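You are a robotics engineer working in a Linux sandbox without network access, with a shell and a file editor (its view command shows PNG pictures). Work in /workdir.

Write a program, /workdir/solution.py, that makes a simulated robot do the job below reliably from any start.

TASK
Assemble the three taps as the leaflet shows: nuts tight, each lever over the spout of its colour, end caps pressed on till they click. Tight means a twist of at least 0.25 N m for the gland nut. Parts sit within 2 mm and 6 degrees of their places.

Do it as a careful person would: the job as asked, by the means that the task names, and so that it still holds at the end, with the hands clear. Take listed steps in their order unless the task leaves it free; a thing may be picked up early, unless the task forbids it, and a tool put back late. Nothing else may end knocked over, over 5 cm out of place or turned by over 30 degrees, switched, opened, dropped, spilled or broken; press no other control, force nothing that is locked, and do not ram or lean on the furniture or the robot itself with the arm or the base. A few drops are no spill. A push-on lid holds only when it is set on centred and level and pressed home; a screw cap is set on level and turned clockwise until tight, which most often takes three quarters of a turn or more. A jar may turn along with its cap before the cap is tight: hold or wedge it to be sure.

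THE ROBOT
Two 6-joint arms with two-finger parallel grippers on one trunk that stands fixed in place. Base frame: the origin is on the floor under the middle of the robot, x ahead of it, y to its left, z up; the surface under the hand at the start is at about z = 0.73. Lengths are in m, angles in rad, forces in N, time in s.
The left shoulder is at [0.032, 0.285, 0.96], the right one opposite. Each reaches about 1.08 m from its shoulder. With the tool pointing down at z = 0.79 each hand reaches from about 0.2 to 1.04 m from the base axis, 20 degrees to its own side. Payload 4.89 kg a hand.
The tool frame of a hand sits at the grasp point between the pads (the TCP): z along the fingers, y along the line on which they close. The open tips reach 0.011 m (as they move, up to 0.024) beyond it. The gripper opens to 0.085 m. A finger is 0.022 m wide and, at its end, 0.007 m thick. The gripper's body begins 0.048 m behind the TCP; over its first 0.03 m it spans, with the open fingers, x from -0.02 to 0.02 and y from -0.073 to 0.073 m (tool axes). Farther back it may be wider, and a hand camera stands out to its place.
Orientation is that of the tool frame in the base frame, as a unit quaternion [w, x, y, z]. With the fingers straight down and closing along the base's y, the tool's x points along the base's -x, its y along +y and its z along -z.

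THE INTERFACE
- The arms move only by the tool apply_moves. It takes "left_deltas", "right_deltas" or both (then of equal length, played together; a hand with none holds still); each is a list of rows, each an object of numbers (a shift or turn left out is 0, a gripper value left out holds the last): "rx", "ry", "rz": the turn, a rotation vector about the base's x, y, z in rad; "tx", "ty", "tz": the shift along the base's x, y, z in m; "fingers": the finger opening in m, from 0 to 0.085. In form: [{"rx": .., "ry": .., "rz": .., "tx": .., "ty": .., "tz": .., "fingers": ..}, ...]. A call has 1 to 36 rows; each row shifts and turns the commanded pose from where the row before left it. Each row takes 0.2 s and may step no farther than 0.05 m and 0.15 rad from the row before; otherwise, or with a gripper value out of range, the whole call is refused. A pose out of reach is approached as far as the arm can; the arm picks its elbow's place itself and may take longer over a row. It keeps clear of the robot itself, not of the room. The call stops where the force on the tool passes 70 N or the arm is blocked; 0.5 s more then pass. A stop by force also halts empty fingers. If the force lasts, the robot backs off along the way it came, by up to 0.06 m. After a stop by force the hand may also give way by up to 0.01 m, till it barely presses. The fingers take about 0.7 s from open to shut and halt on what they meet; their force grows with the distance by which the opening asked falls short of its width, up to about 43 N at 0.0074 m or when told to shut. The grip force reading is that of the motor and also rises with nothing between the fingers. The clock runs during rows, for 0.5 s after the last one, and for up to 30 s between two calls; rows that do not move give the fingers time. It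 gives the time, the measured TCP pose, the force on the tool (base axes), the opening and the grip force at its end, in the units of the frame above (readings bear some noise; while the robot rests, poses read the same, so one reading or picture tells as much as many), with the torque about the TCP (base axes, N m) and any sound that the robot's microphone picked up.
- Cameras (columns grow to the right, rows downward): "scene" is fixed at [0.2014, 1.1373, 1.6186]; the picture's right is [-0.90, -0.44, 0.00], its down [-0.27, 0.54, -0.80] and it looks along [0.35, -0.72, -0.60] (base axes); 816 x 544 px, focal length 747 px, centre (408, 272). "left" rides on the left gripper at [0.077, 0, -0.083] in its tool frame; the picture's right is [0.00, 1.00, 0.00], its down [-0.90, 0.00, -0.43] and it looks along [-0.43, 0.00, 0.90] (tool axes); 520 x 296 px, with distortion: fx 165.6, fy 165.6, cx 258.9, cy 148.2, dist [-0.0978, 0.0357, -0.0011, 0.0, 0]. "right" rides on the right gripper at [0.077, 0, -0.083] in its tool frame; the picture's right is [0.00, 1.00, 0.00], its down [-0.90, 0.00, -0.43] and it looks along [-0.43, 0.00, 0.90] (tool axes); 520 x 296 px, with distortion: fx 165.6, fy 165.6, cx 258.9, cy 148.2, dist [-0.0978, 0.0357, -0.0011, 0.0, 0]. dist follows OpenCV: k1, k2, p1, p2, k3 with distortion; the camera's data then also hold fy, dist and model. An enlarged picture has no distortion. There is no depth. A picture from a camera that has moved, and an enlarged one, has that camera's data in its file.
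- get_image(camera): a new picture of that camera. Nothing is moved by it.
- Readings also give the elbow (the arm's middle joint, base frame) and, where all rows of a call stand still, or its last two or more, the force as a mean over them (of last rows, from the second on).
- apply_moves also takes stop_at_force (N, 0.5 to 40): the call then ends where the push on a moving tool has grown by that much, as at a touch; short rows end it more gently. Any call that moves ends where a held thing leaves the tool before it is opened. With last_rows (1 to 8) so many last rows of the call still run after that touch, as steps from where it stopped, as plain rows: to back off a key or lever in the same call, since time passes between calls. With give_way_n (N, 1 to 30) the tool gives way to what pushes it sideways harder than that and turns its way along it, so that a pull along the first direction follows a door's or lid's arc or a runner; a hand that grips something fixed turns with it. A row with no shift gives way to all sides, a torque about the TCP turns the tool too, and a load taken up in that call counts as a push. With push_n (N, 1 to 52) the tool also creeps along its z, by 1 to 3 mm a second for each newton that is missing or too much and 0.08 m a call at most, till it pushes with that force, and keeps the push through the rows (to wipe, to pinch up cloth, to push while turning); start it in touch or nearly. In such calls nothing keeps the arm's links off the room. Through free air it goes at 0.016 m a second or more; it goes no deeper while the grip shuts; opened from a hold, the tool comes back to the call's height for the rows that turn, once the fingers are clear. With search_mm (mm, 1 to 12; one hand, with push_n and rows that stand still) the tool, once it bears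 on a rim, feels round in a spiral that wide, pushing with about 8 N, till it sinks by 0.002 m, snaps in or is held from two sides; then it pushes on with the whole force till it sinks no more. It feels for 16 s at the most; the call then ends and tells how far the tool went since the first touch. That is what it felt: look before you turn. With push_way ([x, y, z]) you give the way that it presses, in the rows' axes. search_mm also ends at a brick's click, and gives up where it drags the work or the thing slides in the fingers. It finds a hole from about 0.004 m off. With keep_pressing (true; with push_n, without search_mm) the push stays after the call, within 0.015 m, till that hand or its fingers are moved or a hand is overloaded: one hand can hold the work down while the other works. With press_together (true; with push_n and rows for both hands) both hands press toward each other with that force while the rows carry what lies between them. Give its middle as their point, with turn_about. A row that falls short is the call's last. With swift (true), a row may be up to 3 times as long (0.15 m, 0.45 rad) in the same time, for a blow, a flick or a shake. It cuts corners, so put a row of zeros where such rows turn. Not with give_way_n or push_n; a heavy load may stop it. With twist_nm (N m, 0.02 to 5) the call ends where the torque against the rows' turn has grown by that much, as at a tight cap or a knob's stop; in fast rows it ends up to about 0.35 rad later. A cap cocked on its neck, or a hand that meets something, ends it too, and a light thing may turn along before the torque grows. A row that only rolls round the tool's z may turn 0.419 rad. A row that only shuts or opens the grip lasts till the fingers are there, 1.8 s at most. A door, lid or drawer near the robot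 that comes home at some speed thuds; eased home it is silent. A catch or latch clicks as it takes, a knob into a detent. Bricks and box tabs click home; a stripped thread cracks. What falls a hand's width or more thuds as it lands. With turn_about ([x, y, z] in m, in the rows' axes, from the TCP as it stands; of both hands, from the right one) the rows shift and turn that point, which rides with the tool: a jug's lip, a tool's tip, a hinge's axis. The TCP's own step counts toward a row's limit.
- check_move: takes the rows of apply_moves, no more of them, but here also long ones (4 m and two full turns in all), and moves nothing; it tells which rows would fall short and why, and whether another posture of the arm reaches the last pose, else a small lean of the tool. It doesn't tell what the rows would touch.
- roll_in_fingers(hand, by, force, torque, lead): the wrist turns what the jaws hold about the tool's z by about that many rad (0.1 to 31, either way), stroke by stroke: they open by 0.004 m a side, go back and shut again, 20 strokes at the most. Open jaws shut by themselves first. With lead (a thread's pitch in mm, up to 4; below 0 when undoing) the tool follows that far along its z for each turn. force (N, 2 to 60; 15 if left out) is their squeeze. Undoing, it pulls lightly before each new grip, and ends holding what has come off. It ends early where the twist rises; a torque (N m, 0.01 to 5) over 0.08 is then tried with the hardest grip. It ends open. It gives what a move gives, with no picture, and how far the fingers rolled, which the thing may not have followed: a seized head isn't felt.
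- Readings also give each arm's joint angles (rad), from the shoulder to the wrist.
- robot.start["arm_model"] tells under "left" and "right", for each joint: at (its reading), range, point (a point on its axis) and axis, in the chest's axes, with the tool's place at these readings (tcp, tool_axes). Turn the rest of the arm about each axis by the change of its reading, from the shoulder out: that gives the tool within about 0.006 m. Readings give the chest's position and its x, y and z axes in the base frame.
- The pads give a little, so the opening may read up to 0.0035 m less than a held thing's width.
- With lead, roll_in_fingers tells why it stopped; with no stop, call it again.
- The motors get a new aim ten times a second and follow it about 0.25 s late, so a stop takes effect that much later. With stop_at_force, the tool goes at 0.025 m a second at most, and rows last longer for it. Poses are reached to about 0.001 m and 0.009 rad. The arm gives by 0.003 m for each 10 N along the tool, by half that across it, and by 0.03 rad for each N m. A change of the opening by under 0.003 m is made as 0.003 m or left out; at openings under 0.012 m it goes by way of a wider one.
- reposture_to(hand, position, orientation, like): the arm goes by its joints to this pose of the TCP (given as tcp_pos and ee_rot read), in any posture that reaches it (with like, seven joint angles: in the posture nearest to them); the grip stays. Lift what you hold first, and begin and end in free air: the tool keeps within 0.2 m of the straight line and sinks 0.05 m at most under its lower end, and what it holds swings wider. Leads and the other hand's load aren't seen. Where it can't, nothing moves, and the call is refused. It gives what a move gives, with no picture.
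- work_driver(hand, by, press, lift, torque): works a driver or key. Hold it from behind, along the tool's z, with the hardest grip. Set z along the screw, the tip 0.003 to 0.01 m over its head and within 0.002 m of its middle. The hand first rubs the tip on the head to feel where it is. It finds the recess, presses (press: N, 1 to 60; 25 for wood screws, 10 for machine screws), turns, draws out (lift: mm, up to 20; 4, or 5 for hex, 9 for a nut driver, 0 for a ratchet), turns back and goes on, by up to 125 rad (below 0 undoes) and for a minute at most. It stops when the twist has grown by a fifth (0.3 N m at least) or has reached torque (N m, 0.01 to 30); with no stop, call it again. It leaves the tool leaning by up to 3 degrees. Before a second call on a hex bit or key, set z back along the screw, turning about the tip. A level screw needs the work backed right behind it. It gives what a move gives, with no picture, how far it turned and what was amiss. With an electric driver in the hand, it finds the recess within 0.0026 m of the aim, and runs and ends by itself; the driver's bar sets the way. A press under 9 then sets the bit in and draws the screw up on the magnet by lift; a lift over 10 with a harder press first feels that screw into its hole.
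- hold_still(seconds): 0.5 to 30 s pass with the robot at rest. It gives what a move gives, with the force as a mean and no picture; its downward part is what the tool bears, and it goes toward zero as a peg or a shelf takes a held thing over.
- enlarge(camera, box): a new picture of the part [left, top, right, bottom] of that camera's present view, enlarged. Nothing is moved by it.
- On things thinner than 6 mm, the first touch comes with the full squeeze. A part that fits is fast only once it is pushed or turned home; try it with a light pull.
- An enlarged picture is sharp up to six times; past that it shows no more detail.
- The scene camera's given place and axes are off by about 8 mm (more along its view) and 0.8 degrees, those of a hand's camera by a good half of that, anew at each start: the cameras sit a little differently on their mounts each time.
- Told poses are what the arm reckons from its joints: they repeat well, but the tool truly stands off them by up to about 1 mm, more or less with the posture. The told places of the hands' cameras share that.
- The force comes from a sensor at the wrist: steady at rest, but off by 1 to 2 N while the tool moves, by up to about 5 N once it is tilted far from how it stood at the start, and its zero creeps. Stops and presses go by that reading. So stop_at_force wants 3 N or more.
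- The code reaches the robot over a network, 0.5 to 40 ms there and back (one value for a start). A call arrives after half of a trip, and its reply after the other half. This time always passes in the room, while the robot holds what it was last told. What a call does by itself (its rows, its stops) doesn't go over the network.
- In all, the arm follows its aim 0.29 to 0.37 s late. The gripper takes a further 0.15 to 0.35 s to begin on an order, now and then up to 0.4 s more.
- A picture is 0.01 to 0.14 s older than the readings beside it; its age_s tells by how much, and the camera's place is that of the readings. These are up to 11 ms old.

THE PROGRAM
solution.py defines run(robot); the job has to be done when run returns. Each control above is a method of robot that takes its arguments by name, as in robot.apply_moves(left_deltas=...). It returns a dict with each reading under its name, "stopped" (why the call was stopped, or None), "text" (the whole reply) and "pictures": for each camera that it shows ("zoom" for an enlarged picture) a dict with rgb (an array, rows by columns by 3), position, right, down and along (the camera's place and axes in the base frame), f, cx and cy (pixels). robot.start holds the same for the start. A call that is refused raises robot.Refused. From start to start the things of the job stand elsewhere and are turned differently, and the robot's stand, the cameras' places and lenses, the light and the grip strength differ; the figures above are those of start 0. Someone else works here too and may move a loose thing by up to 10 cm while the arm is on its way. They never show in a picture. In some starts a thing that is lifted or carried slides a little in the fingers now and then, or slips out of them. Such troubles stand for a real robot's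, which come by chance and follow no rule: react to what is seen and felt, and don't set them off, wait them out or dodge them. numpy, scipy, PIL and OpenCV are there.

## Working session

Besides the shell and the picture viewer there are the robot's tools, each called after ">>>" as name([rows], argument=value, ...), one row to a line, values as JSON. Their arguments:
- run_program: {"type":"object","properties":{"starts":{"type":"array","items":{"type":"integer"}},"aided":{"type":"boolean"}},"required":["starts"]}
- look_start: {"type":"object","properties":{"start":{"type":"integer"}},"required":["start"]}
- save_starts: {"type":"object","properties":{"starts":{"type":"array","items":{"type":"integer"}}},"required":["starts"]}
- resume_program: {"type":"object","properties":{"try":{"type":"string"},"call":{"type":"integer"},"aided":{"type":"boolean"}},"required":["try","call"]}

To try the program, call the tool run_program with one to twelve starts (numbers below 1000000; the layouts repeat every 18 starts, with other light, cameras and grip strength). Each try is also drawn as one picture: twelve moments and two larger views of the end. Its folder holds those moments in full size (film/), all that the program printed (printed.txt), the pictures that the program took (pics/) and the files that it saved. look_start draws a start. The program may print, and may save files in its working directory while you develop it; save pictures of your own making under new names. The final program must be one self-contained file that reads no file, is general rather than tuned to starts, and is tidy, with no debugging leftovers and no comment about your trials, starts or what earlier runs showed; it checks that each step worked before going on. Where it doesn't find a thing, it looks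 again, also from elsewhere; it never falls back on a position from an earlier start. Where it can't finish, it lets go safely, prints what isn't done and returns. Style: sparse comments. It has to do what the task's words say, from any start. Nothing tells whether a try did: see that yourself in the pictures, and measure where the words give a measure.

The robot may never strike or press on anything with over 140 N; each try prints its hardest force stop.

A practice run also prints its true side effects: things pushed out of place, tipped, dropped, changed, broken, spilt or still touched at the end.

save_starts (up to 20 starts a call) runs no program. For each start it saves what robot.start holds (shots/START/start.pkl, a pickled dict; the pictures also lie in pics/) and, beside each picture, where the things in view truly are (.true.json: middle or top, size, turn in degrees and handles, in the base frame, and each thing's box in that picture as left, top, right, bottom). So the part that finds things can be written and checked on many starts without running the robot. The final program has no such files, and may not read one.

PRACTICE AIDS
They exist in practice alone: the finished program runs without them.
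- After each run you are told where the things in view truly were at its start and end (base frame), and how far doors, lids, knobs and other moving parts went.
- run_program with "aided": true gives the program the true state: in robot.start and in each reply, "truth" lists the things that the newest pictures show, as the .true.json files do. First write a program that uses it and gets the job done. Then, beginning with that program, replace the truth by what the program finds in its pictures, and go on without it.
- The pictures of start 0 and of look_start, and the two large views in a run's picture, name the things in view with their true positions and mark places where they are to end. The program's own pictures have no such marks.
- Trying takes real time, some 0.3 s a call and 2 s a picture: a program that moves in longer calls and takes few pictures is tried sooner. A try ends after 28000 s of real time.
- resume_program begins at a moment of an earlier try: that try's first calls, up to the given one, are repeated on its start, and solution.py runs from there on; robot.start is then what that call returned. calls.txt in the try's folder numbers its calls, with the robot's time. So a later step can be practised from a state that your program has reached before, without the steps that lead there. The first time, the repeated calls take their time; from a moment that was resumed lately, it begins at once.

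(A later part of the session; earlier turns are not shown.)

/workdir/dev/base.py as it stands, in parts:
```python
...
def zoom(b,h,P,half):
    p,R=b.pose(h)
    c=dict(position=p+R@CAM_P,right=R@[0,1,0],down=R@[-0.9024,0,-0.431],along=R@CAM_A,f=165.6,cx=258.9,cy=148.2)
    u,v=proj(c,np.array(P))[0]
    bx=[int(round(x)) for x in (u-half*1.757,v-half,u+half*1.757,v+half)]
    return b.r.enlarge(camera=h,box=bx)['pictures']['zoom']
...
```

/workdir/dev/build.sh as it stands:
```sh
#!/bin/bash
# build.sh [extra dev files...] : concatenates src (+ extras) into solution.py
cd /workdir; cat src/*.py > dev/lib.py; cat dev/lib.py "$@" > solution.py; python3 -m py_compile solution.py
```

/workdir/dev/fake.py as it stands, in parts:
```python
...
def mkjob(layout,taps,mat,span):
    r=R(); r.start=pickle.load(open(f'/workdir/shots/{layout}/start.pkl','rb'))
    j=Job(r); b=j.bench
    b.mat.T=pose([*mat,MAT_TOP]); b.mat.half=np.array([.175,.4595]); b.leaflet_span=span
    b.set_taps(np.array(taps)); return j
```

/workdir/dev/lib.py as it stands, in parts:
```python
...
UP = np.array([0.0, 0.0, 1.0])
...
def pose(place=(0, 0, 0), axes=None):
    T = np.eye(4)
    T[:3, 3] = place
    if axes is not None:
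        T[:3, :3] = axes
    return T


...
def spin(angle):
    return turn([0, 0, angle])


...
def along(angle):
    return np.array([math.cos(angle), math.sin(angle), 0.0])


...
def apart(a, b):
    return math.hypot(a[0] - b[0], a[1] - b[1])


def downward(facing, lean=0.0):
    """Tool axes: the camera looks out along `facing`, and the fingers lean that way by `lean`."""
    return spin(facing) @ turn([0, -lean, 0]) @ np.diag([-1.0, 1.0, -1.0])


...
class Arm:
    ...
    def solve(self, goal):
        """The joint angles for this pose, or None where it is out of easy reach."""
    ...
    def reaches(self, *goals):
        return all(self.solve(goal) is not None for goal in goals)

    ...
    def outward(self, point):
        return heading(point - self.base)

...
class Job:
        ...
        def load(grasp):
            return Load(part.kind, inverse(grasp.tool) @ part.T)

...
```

```bash
cd /workdir && ls -d runs/*_start* | awk -F'start' '{ if ($2 % 18 == 6) print }' | tr '\n' ' '; echo; grep -l "slide_bar" runs/0[34]*/trace.txt | tr '\n' ' '; echo; ls shots | tr '\n' ' '; cat dev/trace.py | head -90
```

```text
runs/006_start6 runs/007_start6 runs/012_start114 runs/013_start114 runs/023_start150 runs/024_start150 runs/025_start168 runs/025_start186 runs/026_start204 runs/027_start222 runs/032_start240 runs/033_start276 runs/044_start330 runs/046_start366 

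0 1 10 1002 11 12 13 14 15 16 17 18 2 24 3 36 4 5 6 7 8 9 

# ---- dev tracing
import pickle, time, traceback
np.set_printoptions(precision=1, suppress=True, linewidth=200, legacy='1.25')
LOG = []; JOB = []; T0 = time.time()
def dbg(*a):
    with open('trace.txt', 'a') as f: print('%6.0f' % (JOB[0].arms[0].readings['clock'] if JOB else 0), *a, file=f)
def keep(tag, shape, T, views):
    with open('log.pkl', 'ab') as f:
        pickle.dump((tag, shape.__dict__, T, [{**v.__dict__, 'smooth': None, 'fields': {}, 'rgb': v.rgb.astype(np.uint8), 'hiders': [(h.__dict__, p) for h, p in v.hiders]} for v in views]), f)
def pp(p): return '%s %s tilt%.0f yaw%.0f s%.2f w%.2f sh%.2f' % (p.kind.name, p.middle * 1000, p.tilt / DEG, heading(p.T[:3, 0]) / DEG, p.score, p.warmth, p.shade)
def wrap(owner, name, after=None, before=None):
    f = owner[name] if isinstance(owner, dict) else getattr(owner, name)
    def g(*a, **k):
        if before: before(*a, **k)
        r = f(*a, **k)
        if after: after(r, *a, **k)
        return r
    if isinstance(owner, dict): owner[name] = g
    else: setattr(owner, name, g)
G = globals(); LAST = {}
wrap(G, 'locate', lambda r, shape, guesses, views, *a: LAST.update(r=r, shape=shape, guess=guesses[0], views=views))
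def last(tag):
    keep(tag, LAST['shape'], LAST['r'][0], LAST['views']); o = inverse(LAST['guess']) @ LAST['r'][0]
    return 'off %s rot %s score %.2f' % (o[:3, 3] * 1000, turn_vector(o) / DEG, LAST['r'][1])
wrap(Job, '__init__', lambda r, s, robot: JOB.append(s))
wrap(Job, 'calibrate', lambda r, s, arm, marks: dbg('calibrated', arm.side, arm.mount * 1000, r.ravel() * 1000))
def _notes(r, s, views):
    dbg('parts:', len(s.parts), 'mat', s.mat.T[:2, 3] * 1000, s.mat.half * 2000, 'leaflet', np.array(s.leaflet_span) * 1000)
    for p in sorted(s.parts, key=lambda p: KINDS.index(p.kind)): dbg('    ', pp(p))
wrap(Bench, 'note_parts', _notes)
wrap(Bench, 'find_bar', lambda r, s, views: dbg('find_bar', r, s.taps and (s.bar[:3, 3] * 1000, round(heading(s.bar[:3, 0]) / DEG, 1))))
wrap(Bench, 'read_colours', lambda r, s, views: dbg('colours', s.colours, s.bands(np.array([T[:3, 3] for T in s.taps]), views) * 100, s.bands(np.array([T[:3, 3] for T in s.taps])[::-1], views) * 100, 'taps', np.array([T[:3, 3] for T in s.taps]).ravel() * 1000))
def _measure(r, part, views, bench):
    T = r.T if r else LAST['r'][0]; keep('measure ' + part.kind.name + ('' if r else ' FAIL'), part.kind.shape, T, views)
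    dbg('  measured', pp(r or Part(part.kind, T, views)), [round(float(agreement(part.kind.shape, T, [v])), 2) for v in views], 'moved %.1f' % (apart(T[:3, 3], part.T[:3, 3]) * 1000), '' if r else 'FAIL')
wrap(G, 'measure', _measure)
def _held(r, kind, held, opening, view):
    keep('held ' + kind.name, oval_ring(opening) if kind is RINGS else kind.shape, view.tool @ r[0], [view])
    dbg('  held', r[0][:3, 3] * 1000, 'd', (r[0] - held)[:3, 3] * 1000, 'tilt %.1f' % (between(r[0][:3, 2], -UP) / DEG), 'score %.2f' % r[1])
wrap(G, 'measure_held', _held)
wrap(Job, 'mount', before=lambda s, i, p: dbg('MOUNT', KINDS[s.bench.stages[i]].name, i, 'perched' if p else '', 'real %.0f cpu %.0f' % (time.time() - T0, time.process_time())))
wrap(Job, 'pick', before=lambda s, arm, part, g, *a: dbg('  pick', arm.side, 'facing %.0f pitch %.0f open %.0f cost %.2f' % (facing_of(g.tool) / DEG, g.pitch / DEG, g.opening * 1000, g.cost)))
wrap(Job, 'set_down', lambda r, s, arm, tool, *a: dbg('  set down', arm.side, pp(s.bench.parts[-1])))
wrap(Job, 'sight_tap', lambda r, s, i, tool: dbg('  tap', r, last('tap')))
def _on_tap(r, s, i, views):
    for v in views: v.hiders.append((STACKS[s.bench.stages[i]], s.bench.taps[i]))
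    k = KINDS[s.bench.stages[i]]; T = r.T if r else LAST['r'][0]; keep('seated ' + k.name + ('' if r else ' FAIL'), k.shape, T, views)
    o = inverse(s.bench.taps[i] @ pose(k.seat * UP)) @ T
    dbg('  seated' if r else '  seated FAIL', len(views), 'off', o[:3, 3] * 1000, 'rot', turn_vector(o) / DEG, 's%.2f' % Part(k, T, views).score, 'through %.2f' % LAST.pop('through', -9))
wrap(G, 'showing_through', lambda r, *a: LAST.update(through=r))
wrap(Job, 'on_tap', _on_tap)
wrap(Job, 'recover', before=lambda s, t, *a: dbg('TROUBLE', repr(t), '' if isinstance(t, Trouble) else ''.join(traceback.format_exception(t))))
wrap(Job, 'slide_bar', lambda r, s, shift: dbg('slid bar', shift * 1000, s.bench.bar[:3, 3] * 1000))
wrap(Job, 'carry_low', lambda r, s, arm, goal: dbg('  low', arm.tool[:3, 3] * 1000, 'short %.0f' % (apart(arm.tool[:3, 3], goal[:3, 3]) * 1000)))
wrap(Job, 'unload', lambda r, s, arm: dbg('  unloaded', r * 1000))
wrap(Job, 'search', before=lambda s, p, a: dbg('SEARCH', p * 1000, a))
wrap(Job, 'finish', before=lambda s: dbg('FINISH', s.bench.stages, 'real %.0f cpu %.0f' % (time.time() - T0, time.process_time())))
_survey = Job.survey
def survey_(s):
    dbg('SURVEY', s.surveys)
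    try: _survey(s)
    except Exception as e: dbg('SURVEY FAILED', ''.join(traceback.format_exception(e))); raise
Job.survey = survey_
def _call(r, arm, control, **k):
    opts = {a: b for a, b in k.items() if not a.endswith('deltas') and a != 'hand'}
    rows = k.get(arm.side + '_deltas', [])
    extra = [l for l in r['text'].split('\n') if l and not l.startswith(('left_', 'right_', 'chest', 'clock', 'left joints', 'right joints'))]
    if opts or extra or (len(rows) == 1 and list(rows[0]) == ['fingers']):
        s = JOB[0]; foot = ''
        if arm.load and s.bench.taps:
            p = (arm.tool @ arm.load.T)[:3, 3]; t = min(s.bench.taps, key=lambda T: apart(T[:3, 3], p))
            foot = 'foot %s' % ((p - t[:3, 3]) * 1000) if apart(t[:3, 3], p) < 0.02 else 'z %.1f' % (p[2] * 1000)
        else: foot = 'tcp %s' % (arm.tool[:3, 3] * 1000)
        opts.pop('push_way', None)
        dbg('   ', opts or (rows[0] if len(rows) == 1 else 'move'), foot, 'F', arm.reading('wrist_force'), 'o %.1f g %.0f' % (arm.opening * 1000, arm.reading('gripper_force')), [e.replace('the force on the tool changed by as much as was asked; the commanded pose now lies on the row\'s line, as far along as the tool got', 'touch')[:150] for e in extra] or '')
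wrap(Arm, 'call', _call)
wrap(Job, 'drag', lambda r, s, part, e: dbg('  dragged', pp(r)), before=lambda s, part, e: dbg('  DRAG', e.arm.side, pp(part), 'z', e.grasp.tool[:3, 2] * 100, 'facing %.0f' % (facing_of(e.grasp.tool) / DEG), 'shift', (e.release - e.grasp.tool)[:3, 3] * 1000))
```

```bash
cd /workdir && cat dev/fake.py; grep -h "slid bar" runs/0[234]*/trace.txt | head -30; grep -l "slid bar" runs/0[234]*/trace.txt | tr '\n' ' '; grep -E "slid bar|calibrated|find_bar|colours" runs/044_start330/trace.txt runs/033_start276/trace.txt | cut -c1-260
```

```text
import sys; sys.path.insert(0,'/workdir/dev')
from util import *
class R:
    Refused=KeyError
def mkpart(kind,T,colour=0):
    p=Part.__new__(Part); p.kind=kind; p.T=T; p.score=1; p.warmth=colour; return p
def mkjob(layout,taps,mat,span):
    r=R(); r.start=pickle.load(open(f'/workdir/shots/{layout}/start.pkl','rb'))
    j=Job(r); b=j.bench
    b.mat.T=pose([*mat,MAT_TOP]); b.mat.half=np.array([.175,.4595]); b.leaflet_span=span
    b.set_taps(np.array(taps)); return j
   214 slid bar [-47.   17.2  -0. ] [810.2 115.7 825.2]
   298 slid bar [-9.4  3.4 -0. ] [808.9 115.7 825.5]
    27 slid bar [-75.  20.   0.] [781.9 120.7 825.2]
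   256 slid bar [-61.   22.4  -0. ] [793.7 121.  825.4]
   251 slid bar [-65.7  24.2  -0. ] [791.9 121.3 824.6]
   244 slid bar [-61.   22.5  -0. ] [790.8 119.1 825. ]
   250 slid bar [-61.   22.4  -0. ] [790.2 120.1 825.4]
   253 slid bar [-65.7  24.1  -0. ] [790.9 121.9 825.9]
   245 slid bar [-61.   22.4  -0. ] [793.2 122.2 825.4]
   257 slid bar [-61.   22.5  -0. ] [792.6 119.1 824.9]
runs/023_start150/trace.txt runs/024_start150/trace.txt runs/025_start168/trace.txt runs/025_start186/trace.txt runs/026_start204/trace.txt runs/027_start222/trace.txt runs/032_start240/trace.txt runs/033_start276/trace.txt runs/044_start330/trace.txt runs/044_start330/trace.txt:    45 find_bar True (array([844.8,  92.8, 825.2]), 173.5)
runs/044_start330/trace.txt:    83 calibrated left [ 1.9 -0.3  1.7 -7.1 -8.3  8.2] [943.7  93.7 824.9 848.7  98.  825.1 753.7 102.3 825.2]
runs/044_start330/trace.txt:    90 colours ['white', 'orange', 'blue'] [  2.   40.5 -27. ] [-0.6  1.3  2.3] taps [753.7 102.3 825.2 848.7  98.  825.1 943.7  93.7 824.9]
runs/044_start330/trace.txt:   163 calibrated right [ 0.  -1.3 -6.2 -4.1 -5.5  7.4] [733.6 -35.1 737.5]
runs/044_start330/trace.txt:   257 calibrated left [ 1.6 -0.3  1.6 -6.6 -7.1  9.2] [697.5 118.2 824.4 792.5 119.1 824.9 887.8 120.  825.3]
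runs/044_start330/trace.txt:   257 slid bar [-61.   22.5  -0. ] [792.6 119.1 824.9]
runs/033_start276/trace.txt:    44 find_bar True (array([848.5, 104. , 825.5]), -4.7)
runs/033_start276/trace.txt:    81 calibrated left [-3.7 -2.6  6.3 -4.1 -0.6 -3.6] [754.5 104.2 825.4 849.4 100.  825.7 944.3  95.8 825.9]
runs/033_start276/trace.txt:    87 colours ['white', 'orange', 'blue'] [  1.9  39.9 -26.6] [-3.   0.4  1.4] taps [754.5 104.2 825.4 849.4 100.  825.7 944.3  95.8 825.9]
runs/033_start276/trace.txt:   154 calibrated right [ 1.6 -3.6 10.8 -0.7  0.7 -9.8] [ 742.1 -235.2  738.1]
runs/033_start276/trace.txt:   245 calibrated left [-3.3 -3.1  6.7 -6.5 -2.2 -2.6] [698.4 120.6 824.5 793.2 122.2 825.4 888.  123.9 826.2]
runs/033_start276/trace.txt:   245 slid bar [-61.   22.4  -0. ] [793.2 122.2 825.4]
```

```bash
cd /workdir && cat > /tmp/spare.py <<'E'
import sys; sys.path.insert(0,'/workdir/dev')
from fake import *
taps=np.array([[753.7,102.3,825.2],[848.7,98,825.1],[943.7,93.7,824.9]])/1000
for lay in (6,24):
    j=mkjob(lay,taps,(0.85,0.19),(0,0.4)); arm=j.arms[0]
    print('base',arm.base, 'limits',arm.limits.round(2).tolist())
    for h in (0.04,0.06,0.078,0.095,0.105,0.12):
        far=taps[2]; o=arm.outward(far)
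        d=[x for x in np.arange(0,0.12,0.001) if arm.reaches(pose(far+h*UP-x*along(o),downward(o)))][0]
        print(h,'needs',round(d,3),'radius',round(apart(arm.base,far)-d,3))
    for r in (0.88,0.89,0.895,0.90,0.91):
        p=np.r_[arm.base[:2]+r*along(o)[:2],far[2]+0.078]; q=arm.solve(pose(p,downward(o))); print(r,None if q is None else q.round(2))
# all layouts: far tap radius
import json,glob
for lay in range(18):
    t=json.load(open(glob.glob(f'/workdir/shots/{lay}/pics/*scene*.true.json')[0]))
    things=t if isinstance(t,list) else t.get('things',t)
    b=[x for x in things if 'bar' in x['name']][0]
    m=np.array(b['middle']); a=math.radians(b.get('turn',b.get('turned',0)) or 0)
    R=spin(a); pts=[m+R@[x,0.015,0] for x in (-0.095,0,0.095)]
    print(lay,m.round(3),round(math.degrees(a)),'far %.3f'%max(math.hypot(p[0]-0.032,p[1]-0.285) for p in pts))
E
python /tmp/spare.py
```

```text
base [0.06 0.42 0.96] limits [[-2.89, 2.89], [-1.58, 1.87], [0.26, 2.78], [-1.07, 4.68], [-2.89, 2.89], [-2.97, 2.97]]
0.04 needs 0.036 radius 0.906
0.06 needs 0.04 radius 0.902
0.078 needs 0.044 radius 0.898
0.095 needs 0.048 radius 0.894
0.105 needs 0.051 radius 0.891
0.12 needs 0.055 radius 0.887
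0.88 [ 0.2   1.1   0.5   1.6   1.57 -0.15]
0.89 [ 0.2   1.15  0.39  1.54  1.57 -0.15]
0.895 [ 0.2   1.18  0.32  1.51  1.57 -0.15]
0.9 None
0.91 None
base [0.06 0.42 0.96] limits [[-2.89, 2.89], [-1.58, 1.87], [0.26, 2.78], [-1.07, 4.68], [-2.89, 2.89], [-2.97, 2.97]]
0.04 needs 0.036 radius 0.906
0.06 needs 0.04 radius 0.902
0.078 needs 0.044 radius 0.898
0.095 needs 0.048 radius 0.894
0.105 needs 0.051 radius 0.891
0.12 needs 0.055 radius 0.887
0.88 [ 0.2   1.1   0.5   1.6   1.57 -0.15]
0.89 [ 0.2   1.15  0.39  1.54  1.57 -0.15]
0.895 [ 0.2   1.18  0.32  1.51  1.57 -0.15]
0.9 None
0.91 NoneTraceback (most recent call last):
  File "/tmp/spare.py", line 19, in <module>
    m=np.array(b['middle']); a=math.radians(b.get('turn',b.get('turned',0)) or 0)
               ~^^^^^^^^^^
KeyError: 'middle'
```

```bash
cd /workdir && sed -n 92,127p src/30_shapes.py; sed -n 1,45p src/35_parts.py; sed -n 1,75p src/50_bench.py; sed -n 290,358p src/60_job.py
```

```text
SPINDLE = ([arc(7.9, 50), arc(7.1, 51.3), rectangle(-3.8, 3.8, -3.8, 3.8, 64.9), arc(2, 72.7)]
           + [[(3.8 * a, 3.8 * b, 51.3), (3.8 * a, 3.8 * b, 64.9)] for a in SIGNS for b in SIGNS])
LUGS = ([[(12 * a, -2.3, z), (15.6 * a, -2.3, z), (15.6 * a, 2.3, z), (12 * a, 2.3, z)]
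         for a in SIGNS for z in (21.5, 25.7)]
        + [[(15.6 * a, 2.3 * b, 21.5), (15.6 * a, 2.3 * b, 25.7)] for a in SIGNS for b in SIGNS])
RING_EDGES = [arc(14.5, 0.4), arc(14.5, 7.3), arc(9.6, 7.8), arc(8.7, 6.7), arc(8.7, 0.8)]

# Each part has its origin in the middle of its foot; the lever's is under its socket, with the handle along -y.
CARTRIDGE = Shape(tubes=[(0, 11.8, 0, 26.2), (0, 7.9, 26, 50.5), (0, 2.8, 64.5, 72.4)],
                  blocks=[(-3.8, 3.8, -3.8, 3.8, 50, 64.9), (-15.6, 15.6, -2.3, 2.3, 21.5, 25.7)],
                  lines=[arc(11.8, 0), arc(11.8, 26.2), arc(7.9, 26.3)] + SPINDLE + LUGS,
                  walls=[(11.8, 0, 26), (7.9, 26.5, 50), (2.8, 65, 71)])
RING = Shape(tubes=[(8.9, 14.5, 0, 7.6)], walls=[(14.5, 0.5, 7)], lines=RING_EDGES)
NUT = Shape(tubes=[(9.1, 21.2, 16.5, 20), (17.4, 21.4, 0, 17)], walls=[(21.7, 0.5, 17)], ribs=7, odds=(1.25, 1.05),
            lines=[arc(21.1, 19.8), arc(9.1, 19.8), arc(21.6, 0.4), arc(18.35, 0), arc(9.8, 16.5)])
COLLAR = Shape(tubes=[(8.6, 19, 0, 8), (8.6, 14.9, 7, 11)], walls=[(19, 0.5, 7.5)], odds=(1, 0.89),
               lines=[arc(8.6, 11), arc(14.9, 11), arc(19, 7.9), arc(19, 0), arc(8.8, 0)])
LEVER = Shape(blocks=[(-13.4, 13.4, -10.7, 7.3, 0, 13.3), (-11.4, 11.4, -13, 11.4, 0, 13.3),
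                      (-7.5, 7.5, -46.6, 13.4, 0, 13.3), (-5.5, 5.5, -51, 0, 0, 13.3)],
              lines=lever_outline(0.3) + lever_outline(13.3))
CAP = Shape(tubes=[(0, 9.5, 0, 9.2), (0, 8, 9, 10.8)], walls=[(9.6, 0.5, 9)],
            lines=[arc(8, 10.8), arc(9.6, 9.2), arc(9.3, 0), arc(4.05, 0)])
# A housing's origin is in the middle of its rim, with the slots along x and the spout along -y.
HOUSING = Shape(tubes=[(13.75, 16.5, -13, 0), (12.6, 19, -60, -13)],
                lines=[arc(r, 0, a + 16, a + 164) for r in (16.5, 13.75) for a in (0, 180)])
# The bar's origin is that of its middle housing; its blocks are the plate, pipe, brackets, housings and spouts.
BAR = Shape(blocks=[(-165, 165, -75, 44, -88, -75.6), (-172, 172, -14, 14, -88, -50)]
            + [(x - 8, x + 8, -22, 22, -88, -42) for x in (-140, 140)]
            + [(x - 19, x + 19, -19, 19, -88, -13) for x in (-95, 0, 95)]
            + [(x - 10, x + 10, *span) for x in (-95, 0, 95) for span in ((-70, 0, -70, -28), (-80, -69, -55, -38))])
PLATE = BAR.blocks[0]


def oval_ring(width):
    """The ring, squeezed to this width along y."""
    return Shape(tubes=[(8.9, 13, 0, 7.6)], lines=[edge * [1, width / 0.029, 1] for edge in RING_EDGES])


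# ---------------------------------------------------------------- the parts

TABLE, MAT_TOP, PLATE_TOP, RIM_TOP = 0.730, 0.7375, 0.7497, 0.8253
PITCH = 0.095
FLIP = turn([math.pi, 0, 0])
ON_SIDE = turn([0, math.pi / 2, 0])
LOOSELY = [0.02, 0.02, 0.003, 0.15, 0.15, 0.2]


def leanings(*angles):
    return [np.eye(3)] + [turn(angle * DEG * along(k * 45 * DEG)) for angle in angles for k in range(8)]


def headings(axes, count, span=2 * math.pi):
    return [spin(k * span / count) @ axes for k in range(count)]


class Kind:
    """A sort of part, measured in mm.

    width and waist: where the pads hold it; seat: its foot's height over the rim once it is fitted;
    usual: the agreement of a good fit; face: points that show its colour;
    rests and upsets: the common ways for it to lie, and the further ones after a fall.
    """

    def __init__(self, name, shape, width, waist, seat, usual, face, rests=None, upsets=None):
        self.name, self.shape, self.usual, self.keyed = name, shape, usual, rests is not None
        self.width, self.waist, self.seat, self.face = width * MM, np.array(waist) * MM, seat * MM, np.array(face) * MM
        self.rests = leanings(25) if rests is None else rests
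        self.upsets = [FLIP] + headings(ON_SIDE, 48) if upsets is None else upsets
        self.height = shape.points[:, 2].max()
        self.girth = max(self.width, 2 * shape.tubes[:, 1].max(initial=0))
        self.middle = (shape.points.min(0) + shape.points.max(0)) / 2
        self.size = np.linalg.norm(shape.points - self.middle, axis=1).max()

    def lying(self, axes, point):
        """The pose in which it touches a floor through the point, with its middle over that."""
        return pose(point - axes @ self.middle * [1, 1, 0] - (self.shape.points @ axes[2]).min() * UP, axes)

    def hold(self, T):
        """The width between the pads and the point midway between them, for a pose T in the tool's axes."""
        if self.shape is LEVER and abs(T[1, 1]) > 0.7:
            return 0.0655, np.array([0, -0.01935, self.waist.mean()])


# ---------------------------------------------------------------- what is known of the bench

def sheet(xs, ys, z):
    return np.array([(x, y, z) for x in xs for y in ys])


BAR_TOPS = np.vstack([sheet(*(np.linspace(*span, 2 + int(np.ptp(span) / 0.01)) for span in block[:2]), block[2, 1])
                      for block in BAR.blocks])
BAND = sheet((-0.003, 0, 0.003), (-0.031, -0.034, -0.037), -0.040)
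LEAFLET_WIDTH, LEAFLET_GAP, LEAFLET_SLOPE = 0.44, 0.026, 63 * DEG
ON_TRIAL = 0.74
TILTS = UPRIGHT, SIDEWAYS, UPTURNED = 0, math.pi / 2, math.pi


class Room:
    """The free space among the things on the bench."""

    def __init__(self, bench, but=None):
        self.mat = bench.mat
        parts = [part for part in bench.parts if part is not but and bench.needed(part.kind)
                 and (part.score > 0.75 or part in bench.loose(part.kind))]
        clouds = [bench.leaflet()] + [carry(part.T, part.kind.shape.points[::3]) for part in parts]
        if bench.taps:
            clouds.append(carry(bench.bar, BAR_TOPS))
            clouds += [carry(tap, STACKS[stage].points[::3]) for tap, stage in zip(bench.taps, bench.stages)]
        self.cloud = np.vstack(clouds)

    def around(self, tool, boxes):
        """The least distance from the boxes to any thing."""
        points = carry(inverse(tool), self.cloud)
        points = points[np.abs(points[:, :2]).max(1) < 0.16, None]
        gaps = np.maximum(np.maximum(boxes[..., 0] - points, points - boxes[..., 1]), 0)
        return math.sqrt((gaps ** 2).sum(2).min(initial=0.06 ** 2))

    def under(self, tool, boxes):
        """The least height of the boxes over the mat or the table."""
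        corners = carry(tool, [corner for box in boxes for corner in itertools.product(*box)])
        return (corners[:, 2] - self.mat.floor(corners)).min()

    def clearance(self, tool, boxes):
        return min(self.around(tool, boxes), self.under(tool, boxes))


class Bench:
    def __init__(self, mat):
        self.mat, self.parts, self.fallen = mat, [], set()
        self.doubted, self.failed_grasps = [], []
        self.leaflet_span, self.leaflet_gap = (-0.7, 0.7), LEAFLET_GAP
        self.taps, self.stages, self.colours = [], [0, 0, 0], []

    @property
    def bar(self):
        return self.mat.bar

    def set_taps(self, places):
        axes = spin(heading(places[2] - places[0]))
        self.taps = [pose(place, axes) for place in places]
        self.mat.bar = pose(np.mean(places, 0), axes)

    def leaflet(self):
        rise = np.array([math.cos(LEAFLET_SLOPE), 0, math.sin(LEAFLET_SLOPE)])
        foot = sheet([self.mat.half[0] + self.leaflet_gap], np.arange(*self.leaflet_span, 0.015), TABLE - MAT_TOP)
        return carry(self.mat.T, np.vstack([foot + length * rise for length in np.arange(0, 0.33, 0.015)]))

    def survey_floor(self, views):
        """Measures the mat, and where the leaflet's foot runs behind it."""
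        plans = [Plan(view) for view in views]
        self.mat.fit(np.vstack([plan.green() for plan in plans]))
        gaps, places = np.arange(0.017, 0.094, 0.002), np.arange(-0.8, 0.8, 0.01)
        edges = np.zeros((len(gaps) + 1, len(places) + 1))
        for plan in plans:
            x, y = np.moveaxis(self.mat.local(plan.grid), -1, 0)
            cells = np.digitize(x - self.mat.half[0], gaps), np.digitize(y, places)
        arm.touch(-0.016 * UP, 4)
        T = arm.tool @ arm.load.T
        self.let_go(arm, arm.load.width + 0.013, arm.tool @ pose(-(0.03 + 0.5 * kind.height) * UP))
        part = Part(kind, self.bench.mat.rests(kind, T)[0], [arm.look(carry(T, kind.middle), kind.size + 0.02)])
        part.score = max(part.score, 1.0)
        self.bench.parts.append(part)
        if part.tilt > 45 * DEG:
            self.bench.fallen.add(kind)
        return part

    def unload(self, arm):
        """Sets down by feel whatever the fingers still hold; tells where to look for it."""
        kind, held = arm.load
        self.bench.fallen.add(kind)
        arm.call("hold_still", seconds=1)
        if arm.grips():
            arm.go(arm.within_reach(shifted(arm.tool, max(0, RIM_TOP + 0.14 - arm.tool[2, 3]) * UP)), stride=0.01)
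            spots = free_spots(self.bench, self.worker, kind, arm.tool[:3, 3])
            tool = self.placing(arm, arm.load, spots, UPRIGHT)
            if tool is None:
                spot = min(spots[:100], key=lambda spot: max(apart(arm.base, spot), 0.8))
                tool = pose(spot + 0.03 * UP, downward(arm.outward(spot)))
                tool = shifted(tool, np.linalg.norm(held[:3, 3]) * UP)
            with contextlib.suppress(Trouble):
                self.travel(arm, arm.within_reach(shifted(tool, 0.045 * UP)))
                arm.touch(-0.1 * UP, 4)
        place = arm.tool[:3, 3]
        self.let_go(arm, max(arm.opening, arm.load.width) + 0.013, arm.tool @ pose(-0.06 * UP))
        return place

    def plan(self, part, index):
        """How to take the part; one that cannot go straight to the tap is first set down nearer, or righted."""
        def load(grasp):
            return Load(part.kind, inverse(grasp.tool) @ part.T)

        if part.tilt < 45 * DEG:
            tap = self.bench.taps[index]
            direct = [(grasp.cost + 0.2 * self.worker.askew(tool), grasp)
                      for grasp in itertools.islice(grasps(self.worker, part, self.bench, square=True), 6)
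                      for tool in itertools.islice(fittings(self.worker, load(grasp), tap), 1)]
            if direct:
                return Errand(self.worker, min(direct, key=lambda option: option[0])[1], None, UPRIGHT)
        choices = [(arm, grasp) for arm in (self.worker, self.helper) if apart(arm.base, part.middle) < 1.12
                   for grasp in itertools.islice(grasps(arm, part, self.bench), 30)]
        choices.sort(key=lambda choice: choice[1].cost)
        spots = free_spots(self.bench, self.worker, part.kind, part.middle, part)
        for tilt, (arm, grasp) in itertools.product(TILTS, choices):
            if tilt < part.tilt + 45 * DEG and abs(tilt - abs(grasp.pitch)) < 56 * DEG:
                tool = self.placing(arm, load(grasp), spots, tilt)
                if tool is not None:
                    return Errand(arm, grasp, tool, tilt)
        if part.score > 0.78 and self.bench.mat.floor(part.middle) == PLATE_TOP:
            for arm in (self.worker, self.helper):
                for touch, end in drags(arm, part, spots, self.bench):
                    return Errand(arm, touch, end, None)
        return None

    def drag(self, part, errand):
        """Draws the part over the smooth plate, under the shut fingertips."""
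        arm, start = errand.arm, errand.grasp.tool
        self.travel(arm, above(errand.grasp, part), 0)
        if not arm.go(shifted(start, 0.005 * UP), stride=0.004, stop_at_force=5):
            arm.touch(-0.015 * UP, 4)
        shift = (errand.release - start)[:3, 3]
        arm.rows([row(shift / 36)] * 36, push_n=6, push_way=[0, 0, -1])
        T = shifted(part.T, (arm.tool - start)[:3, 3] * [1, 1, 0])
        arm.go(arm.within_reach(arm.tool @ pose(-0.04 * UP)), stride=0.02)
        part.T = self.bench.mat.rests(part.kind, T)[0]
        return part
```

```bash
cd /workdir && grep -n "slid bar" -B12 runs/044_start330/trace.txt | cut -c1-230; grep -n "slid bar" -B12 runs/033_start276/trace.txt | cut -c1-230; ls runs/046_start366/pics | tail -5; tail -12 runs/046_start366/calls.txt; cat dev/mkresume.py
```

```text
31-   163      lever [ 916.7 -229.8  743.5] tilt0 yaw-4 s1.06 w0.48 sh1.42
32-   163      lever [1127.2  603.4  736.9] tilt0 yaw-81 s0.65 w0.03 sh0.35
33-   163      lever [637.  444.1 741.7] tilt9 yaw-89 s0.62 w0.02 sh1.48
34-   163      end cap [ 740.8 -236.8  742.8] tilt0 yaw-0 s0.93 w0.00 sh2.41
35-   163      end cap [732.  -34.4 742.8] tilt0 yaw0 s0.93 w0.01 sh2.19
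36-   163      end cap [687.  197.1 742.7] tilt0 yaw-0 s0.92 w0.03 sh3.16
37-   163 MOUNT cartridge 0  real 1116 cpu 153
38-   212     {'stop_at_force': 6} tcp [849.3  98.3 815.2] F [-0.4 -0.6  0.5] o 58.5 g 0 
39-   214     {'fingers': 0.0} tcp [849.3  98.2 815.1] F [-1.3  0.1  1.4] o 38.1 g 31 
40-   220     {'stop_at_force': 40} tcp [793.1 119.9 815. ] F [18.8 -2.4 -0.2] o 38.1 g 30 
41-   222     {'fingers': 0.058} tcp [793.2 119.9 815.1] F [ 0.4 -0.6 -0.4] o 58.5 g 0 
42-   257 calibrated left [ 1.6 -0.3  1.6 -6.6 -7.1  9.2] [697.5 118.2 824.4 792.5 119.1 824.9 887.8 120.  825.3]
43:   257 slid bar [-61.   22.5  -0. ] [792.6 119.1 824.9]
34-   154      lever [ 796.4 -115.8  743.1] tilt1 yaw-124 s1.11 w0.02 sh2.07
35-   154      lever [ 918.5 -228.   743.6] tilt0 yaw-4 s1.08 w0.52 sh2.02
36-   154      end cap [687.7 199.2 742.8] tilt0 yaw0 s0.94 w0.03 sh2.73
37-   154      end cap [735.2 -33.7 742.7] tilt0 yaw0 s0.87 w-0.02 sh1.65
38-   154      end cap [ 741.9 -235.3  742.6] tilt0 yaw0 s0.86 w-0.06 sh1.67
39-   154      end cap [1019.1  141.6  744. ] tilt9 yaw-0 s0.61 w-0.01 sh0.96
40-   154 MOUNT cartridge 0  real 596 cpu 93
41-   203     {'stop_at_force': 6} tcp [849.   99.9 815.1] F [0.2 0.1 1. ] o 58.3 g 0 
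42-   204     {'fingers': 0.0} tcp [849.3  99.9 815.2] F [ 2.4 -0.6  0.9] o 38.0 g 32 
43-   210     {'stop_at_force': 40} tcp [792.8 122.9 815.3] F [17.8 -2.5  0.1] o 38.0 g 32 
44-   211     {'fingers': 0.058} tcp [793.  122.8 815.4] F [ 0.5 -0.5  0.3] o 58.3 g 0 
45-   245 calibrated left [-3.3 -3.1  6.7 -6.5 -2.2 -2.6] [698.4 120.6 824.5 793.2 122.2 825.4 888.  123.9 826.2]
46:   245 slid bar [-61.   22.4  -0. ] [793.2 122.2 825.4]
783_zoom.png
784_zoom.json
784_zoom.png
794_zoom.json
794_zoom.png
733 1616.0 s apply_moves
734 1617.3 s apply_moves
735 1619.0 s apply_moves
736 1620.6 s apply_moves
737 1622.2 s apply_moves
738 1624.1 s apply_moves
739 1625.5 s apply_moves
740 1626.3 s apply_moves
741 1627.5 s apply_moves
742 1627.6 s enlarge
743 1632.9 s apply_moves
744 1634.1 s apply_moves
"""mkresume.py RUN 'stages' [x y ...]: builds solution.py that goes on from a resumed moment (dev only)"""
import sys,re,subprocess
run,stages=sys.argv[1:3]; pts=[float(x) for x in sys.argv[3:]]
tr=open(f'/workdir/runs/{run}/trace.txt').read()
num=lambda s:[float(x)*1e-3 for x in s.split()]
m={}
for side,a,b in re.findall(r'calibrated (\w+) \[(.*?)\] \[(.*?)\]',tr): m[side]=(num(a),num(b))
mat=re.findall(r'mat \[(.*?)\] \[(.*?)\] leaflet \[(.*?)\]',tr)[-1]
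col=re.findall(r"(?:find_bar True|colours) .*?(\['.*?'\])",tr)[0]
tp=re.findall(r"colours .* taps \[(.*?)\]",tr)
if tp and 'slid bar' not in tr: m['left']=(m['left'][0],num(tp[0]))
open('/tmp/resume.py','w').write(f'''

def run(robot):
    mat = Mat(np.array([[0, 0], [1, 1], [0, 1.]])); mat.T = pose([*{num(mat[0])}, MAT_TOP]); mat.half = np.array({num(mat[1])}) / 2
    G['rough_mat'] = lambda p: mat
    robot.start['pictures']['scene'] = None
    for cam in ('left', 'right'): robot.start['pictures'][cam] = robot.get_image(camera=cam)['pictures'][cam]
    job = Job(robot); b = job.bench
    b.leaflet_span = {num(mat[2])}; b.colours = {col}; b.stages = {stages}
    b.set_taps(np.reshape({m['left'][1]}, (3, 3)))
    for arm, mount in zip(job.arms, ({m['left'][0]}, {m['right'][0]})):
        arm.mount[:] = mount; arm.calibrated = True; arm.parked = arm.tool[0, 3] < 0.45
    b.fallen = {{KINDS[min(b.stages)]}}; job.surveys = 1
    pts = np.reshape({pts}, (-1, 2))
    def survey():
        del job.survey
        for p in pts: job.search(np.r_[p, MAT_TOP], 0)
        if not len(pts): job.survey()
    job.survey = survey
    try: job.assemble()
    finally: job.finish()
''')
subprocess.run(['/workdir/dev/build.sh','dev/trace.py','/tmp/resume.py'])
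```

```bash
cd /workdir && grep -n "def find_bar" -A34 src/50_bench.py; grep -n "STACKS =" -B12 -A4 src/*.py; grep -n "def downward" -A8 src/10_geometry.py; grep -n "def apart" -A4 src/10_geometry.py; grep -n "def floor" -A10 src/35_parts.py; grep -n "def drags" -A22 src/50_bench.py; python - <<'E'
from PIL import Image
import glob
fs=sorted(glob.glob('/workdir/runs/046_start366/pics/*zoom.png'))
print(len(fs)); print([f.split('/')[-1] for f in fs[:14]])
ims=[Image.open(f).convert('RGB').resize((640,364)) for f in fs[:12]]
W=Image.new('RGB',(640*3,364*4))
for i,m in enumerate(ims): W.paste(m,(i%3*640,i//3*364))
W.save('/tmp/m.png')
E
```

```text
147:    def find_bar(self, views):
148-        """Looks for three taps in a row."""
149-        sightings = {stage: [] for stage in self.stages}
150-        for stage, seen in sightings.items():
151-            stack = STACKS[stage]
152-            patterns = [stencil(stack, pose(axes=axes)) for axes in headings(np.eye(3), 24 if stage > 4 else 8)]
153-            for view in views:
154-                for peak in Plan(view).peaks(patterns, RIM_TOP, 4):
155-                    T, score = locate(stack, [peak], [view], 4 * MM, [0.01, 0.01, 0.001, 0.001, 0.001, 0.1])
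156-                    if score > 0.3:
157-                        seen.append((T[:3, 3], score))
158-        rows = []
159-        for (a, a_score), (c, c_score) in itertools.product(*(sightings[stage] for stage in self.stages[::2])):
160-            if abs(apart(a, c) - 2 * PITCH) < 0.02 and (not self.colours or (c - a) @ self.bar[:3, 0] > 0):
161-                rows += [(a_score + b_score + c_score, np.array([a, b, c]))
162-                         for b, b_score in sightings[self.stages[1]] if apart(b, (a + c) / 2) < 0.018]
163-        if rows:
164-            self.set_taps(max(rows, key=lambda row: row[0])[1])
165-        return bool(rows)
166-
167-    def read_colours(self, views):
168-        """Finds the coloured bands, which also tell on which side of the bar the spouts are."""
169-        row = np.array([tap[:3, 3] for tap in self.taps])
170-        sides = [(self.bands(places, views), places) for places in (row, row[::-1])]
171-        bands, places = max(sides, key=lambda side: np.ptp(side[0]))
172-        if np.diff(np.sort(bands)).min() < 0.1:
173-            raise Missing("the spouts' colours are not to be seen")
174-        self.colours = [("blue", "white", "orange")[rank] for rank in bands.argsort().argsort()]
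175-        self.set_taps(places)
176-
177-    def bands(self, places, views):
178-        """How warm in colour the band on each spout is."""
179-        axes, values = spin(heading(places[2] - places[0])), []
180-        for place in places:
181-            tap = pose(place, axes)
src/35_parts.py-47-
src/35_parts.py-48-
src/35_parts.py-49-KINDS = CARTRIDGES, RINGS, NUTS, COLLARS, LEVERS, CAPS = (
src/35_parts.py-50-    Kind("cartridge", CARTRIDGE, 15.8, (28.5, 50), -27.3, 0.52, [(0, 0, z) for z in range(44, 64, 3)],
src/35_parts.py-51-         headings(np.eye(3), 4, math.pi) + headings(turn([0, 92 * DEG, 0]) @ spin(60 * DEG), 48), []),
src/35_parts.py-52-    Kind("sealing ring", RING, 28.5, (0, 7.5), 0, 0.74, arc(12, 7.6), upsets=headings(ON_SIDE, 24, math.pi)),
src/35_parts.py-53-    Kind("gland nut", NUT, 43, (1, 19), -7, 0.8, arc(15, 19.8)),
src/35_parts.py-54-    Kind("collar", COLLAR, 38, (0, 8), 12.5, 0.7, arc(11.7, 11)),
src/35_parts.py-55-    Kind("lever", LEVER, 27, (0, 13), 24.7, 0.78, [(x, y, 4) for x in (-5.5, 0, 5.5) for y in range(-45, 10, 5)],
src/35_parts.py-56-         headings(np.eye(3), 48), headings(ON_SIDE, 48)),
src/35_parts.py-57-    Kind("end cap", CAP, 19.4, (0, 9), 38.5, 0.9, arc(4, 10.8)))
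src/35_parts.py-58-BRASS = (CARTRIDGES, NUTS)
src/35_parts.py:59:STACKS = list(itertools.accumulate(KINDS, lambda stack, kind: stack.under(kind.shape, kind.seat), initial=HOUSING))
src/35_parts.py-60-
src/35_parts.py-61-
src/35_parts.py-62-class Part:
src/35_parts.py-63-    """A loose part as the views show it."""
92:def downward(facing, lean=0.0):
93-    """Tool axes: the camera looks out along `facing`, and the fingers lean that way by `lean`."""
94-    return spin(facing) @ turn([0, -lean, 0]) @ np.diag([-1.0, 1.0, -1.0])
95-
96-
97-def frame(y, z):
98-    """Axes with this y, and with z as near to the given one as that allows."""
99-    x = np.cross(y, z)
100-    x, y = x / np.linalg.norm(x), y / np.linalg.norm(y)
88:def apart(a, b):
89-    return math.hypot(a[0] - b[0], a[1] - b[1])
90-
91-
92-def downward(facing, lean=0.0):
268:    def floor(self, points):
269-        level = np.where(self.beyond(points) < 0.002, MAT_TOP, TABLE)
270-        if self.bar is not None:
271-            local = (points[..., :2] - self.bar[:2, 3]) @ self.bar[:2, :2]
272-            level = np.where(((local > PLATE[:2, 0]) & (local < PLATE[:2, 1])).all(-1), PLATE_TOP, level)
273-        return level
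274-
275-    def steps(self, point, radius):
276-        """The edges of the mat and the plate off which a part here may hang: the way over each and the level beyond."""
277-        slabs = [(self.T, self.half, TABLE)]
278-        if self.bar is not None:
336:def drags(arm, part, spots, bench):
337-    """Ways to draw a part out of a tight corner with the shut fingertips on its top: the touch and the last pose."""
338-    room, heights = Room(bench, part), carry(part.T, part.kind.shape.points)[:, 2]
339-    walls = KDTree(room.cloud[room.cloud[:, 2] > heights.min() + 0.006, :2])
340-    middle, shares = np.r_[part.middle[:2], heights.max()], np.linspace(0, 1, 8)[:, None]
341-    rim = middle + arc(0.3 * part.kind.width / MM, 0) * MM
342-    contact = rim[walls.query(rim[:, :2])[0].argmax()]
343-    tools = []
344-    for lean, axes in itertools.product(leanings(17, 30, 43), headings(downward(0), 12)):
345-        axes = lean @ axes
346-        lowest = np.r_[-np.sign(axes[2, :2].round(1)) * [0.011, 0.007], tip_reach(0)]
347-        tools.append(pose(contact - axes @ lowest, axes))
348-    tools = [tool for tool in tools if room.around(tool, hand(0)) > 0.003]
349-    tools.sort(key=lambda tool: between(tool[:3, 2], -UP) + 0.2 * arm.askew(tool))
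350-
351-    def rubbing(shift):
352-        return np.maximum(part.kind.size + 0.005 - walls.query((middle + shares * shift)[:, :2])[0], 0).sum()
353-
354-    shifts = [min(apart(spot, middle), 0.1) * along(heading(spot - middle)) for spot in spots[:40]]
355-    for shift, tool in itertools.product(sorted(shifts, key=rubbing)[:6], tools):
356-        course = [shifted(tool, step) for step in shares * shift] + [tool @ pose(-back * UP) for back in (0.025, 0.05)]
357-        if all(room.around(T, hand(0)) > 0.003 for T in course) and arm.reaches(*course):
358-            yield Grasp(tool, 0, 0, 0), shifted(tool, shift)
225
['005_zoom.png', '007_zoom.png', '010_zoom.png', '012_zoom.png', '014_zoom.png', '017_zoom.png', '024_zoom.png', '026_zoom.png', '028_zoom.png', '031_zoom.png', '033_zoom.png', '035_zoom.png', '038_zoom.png', '040_zoom.png']
```

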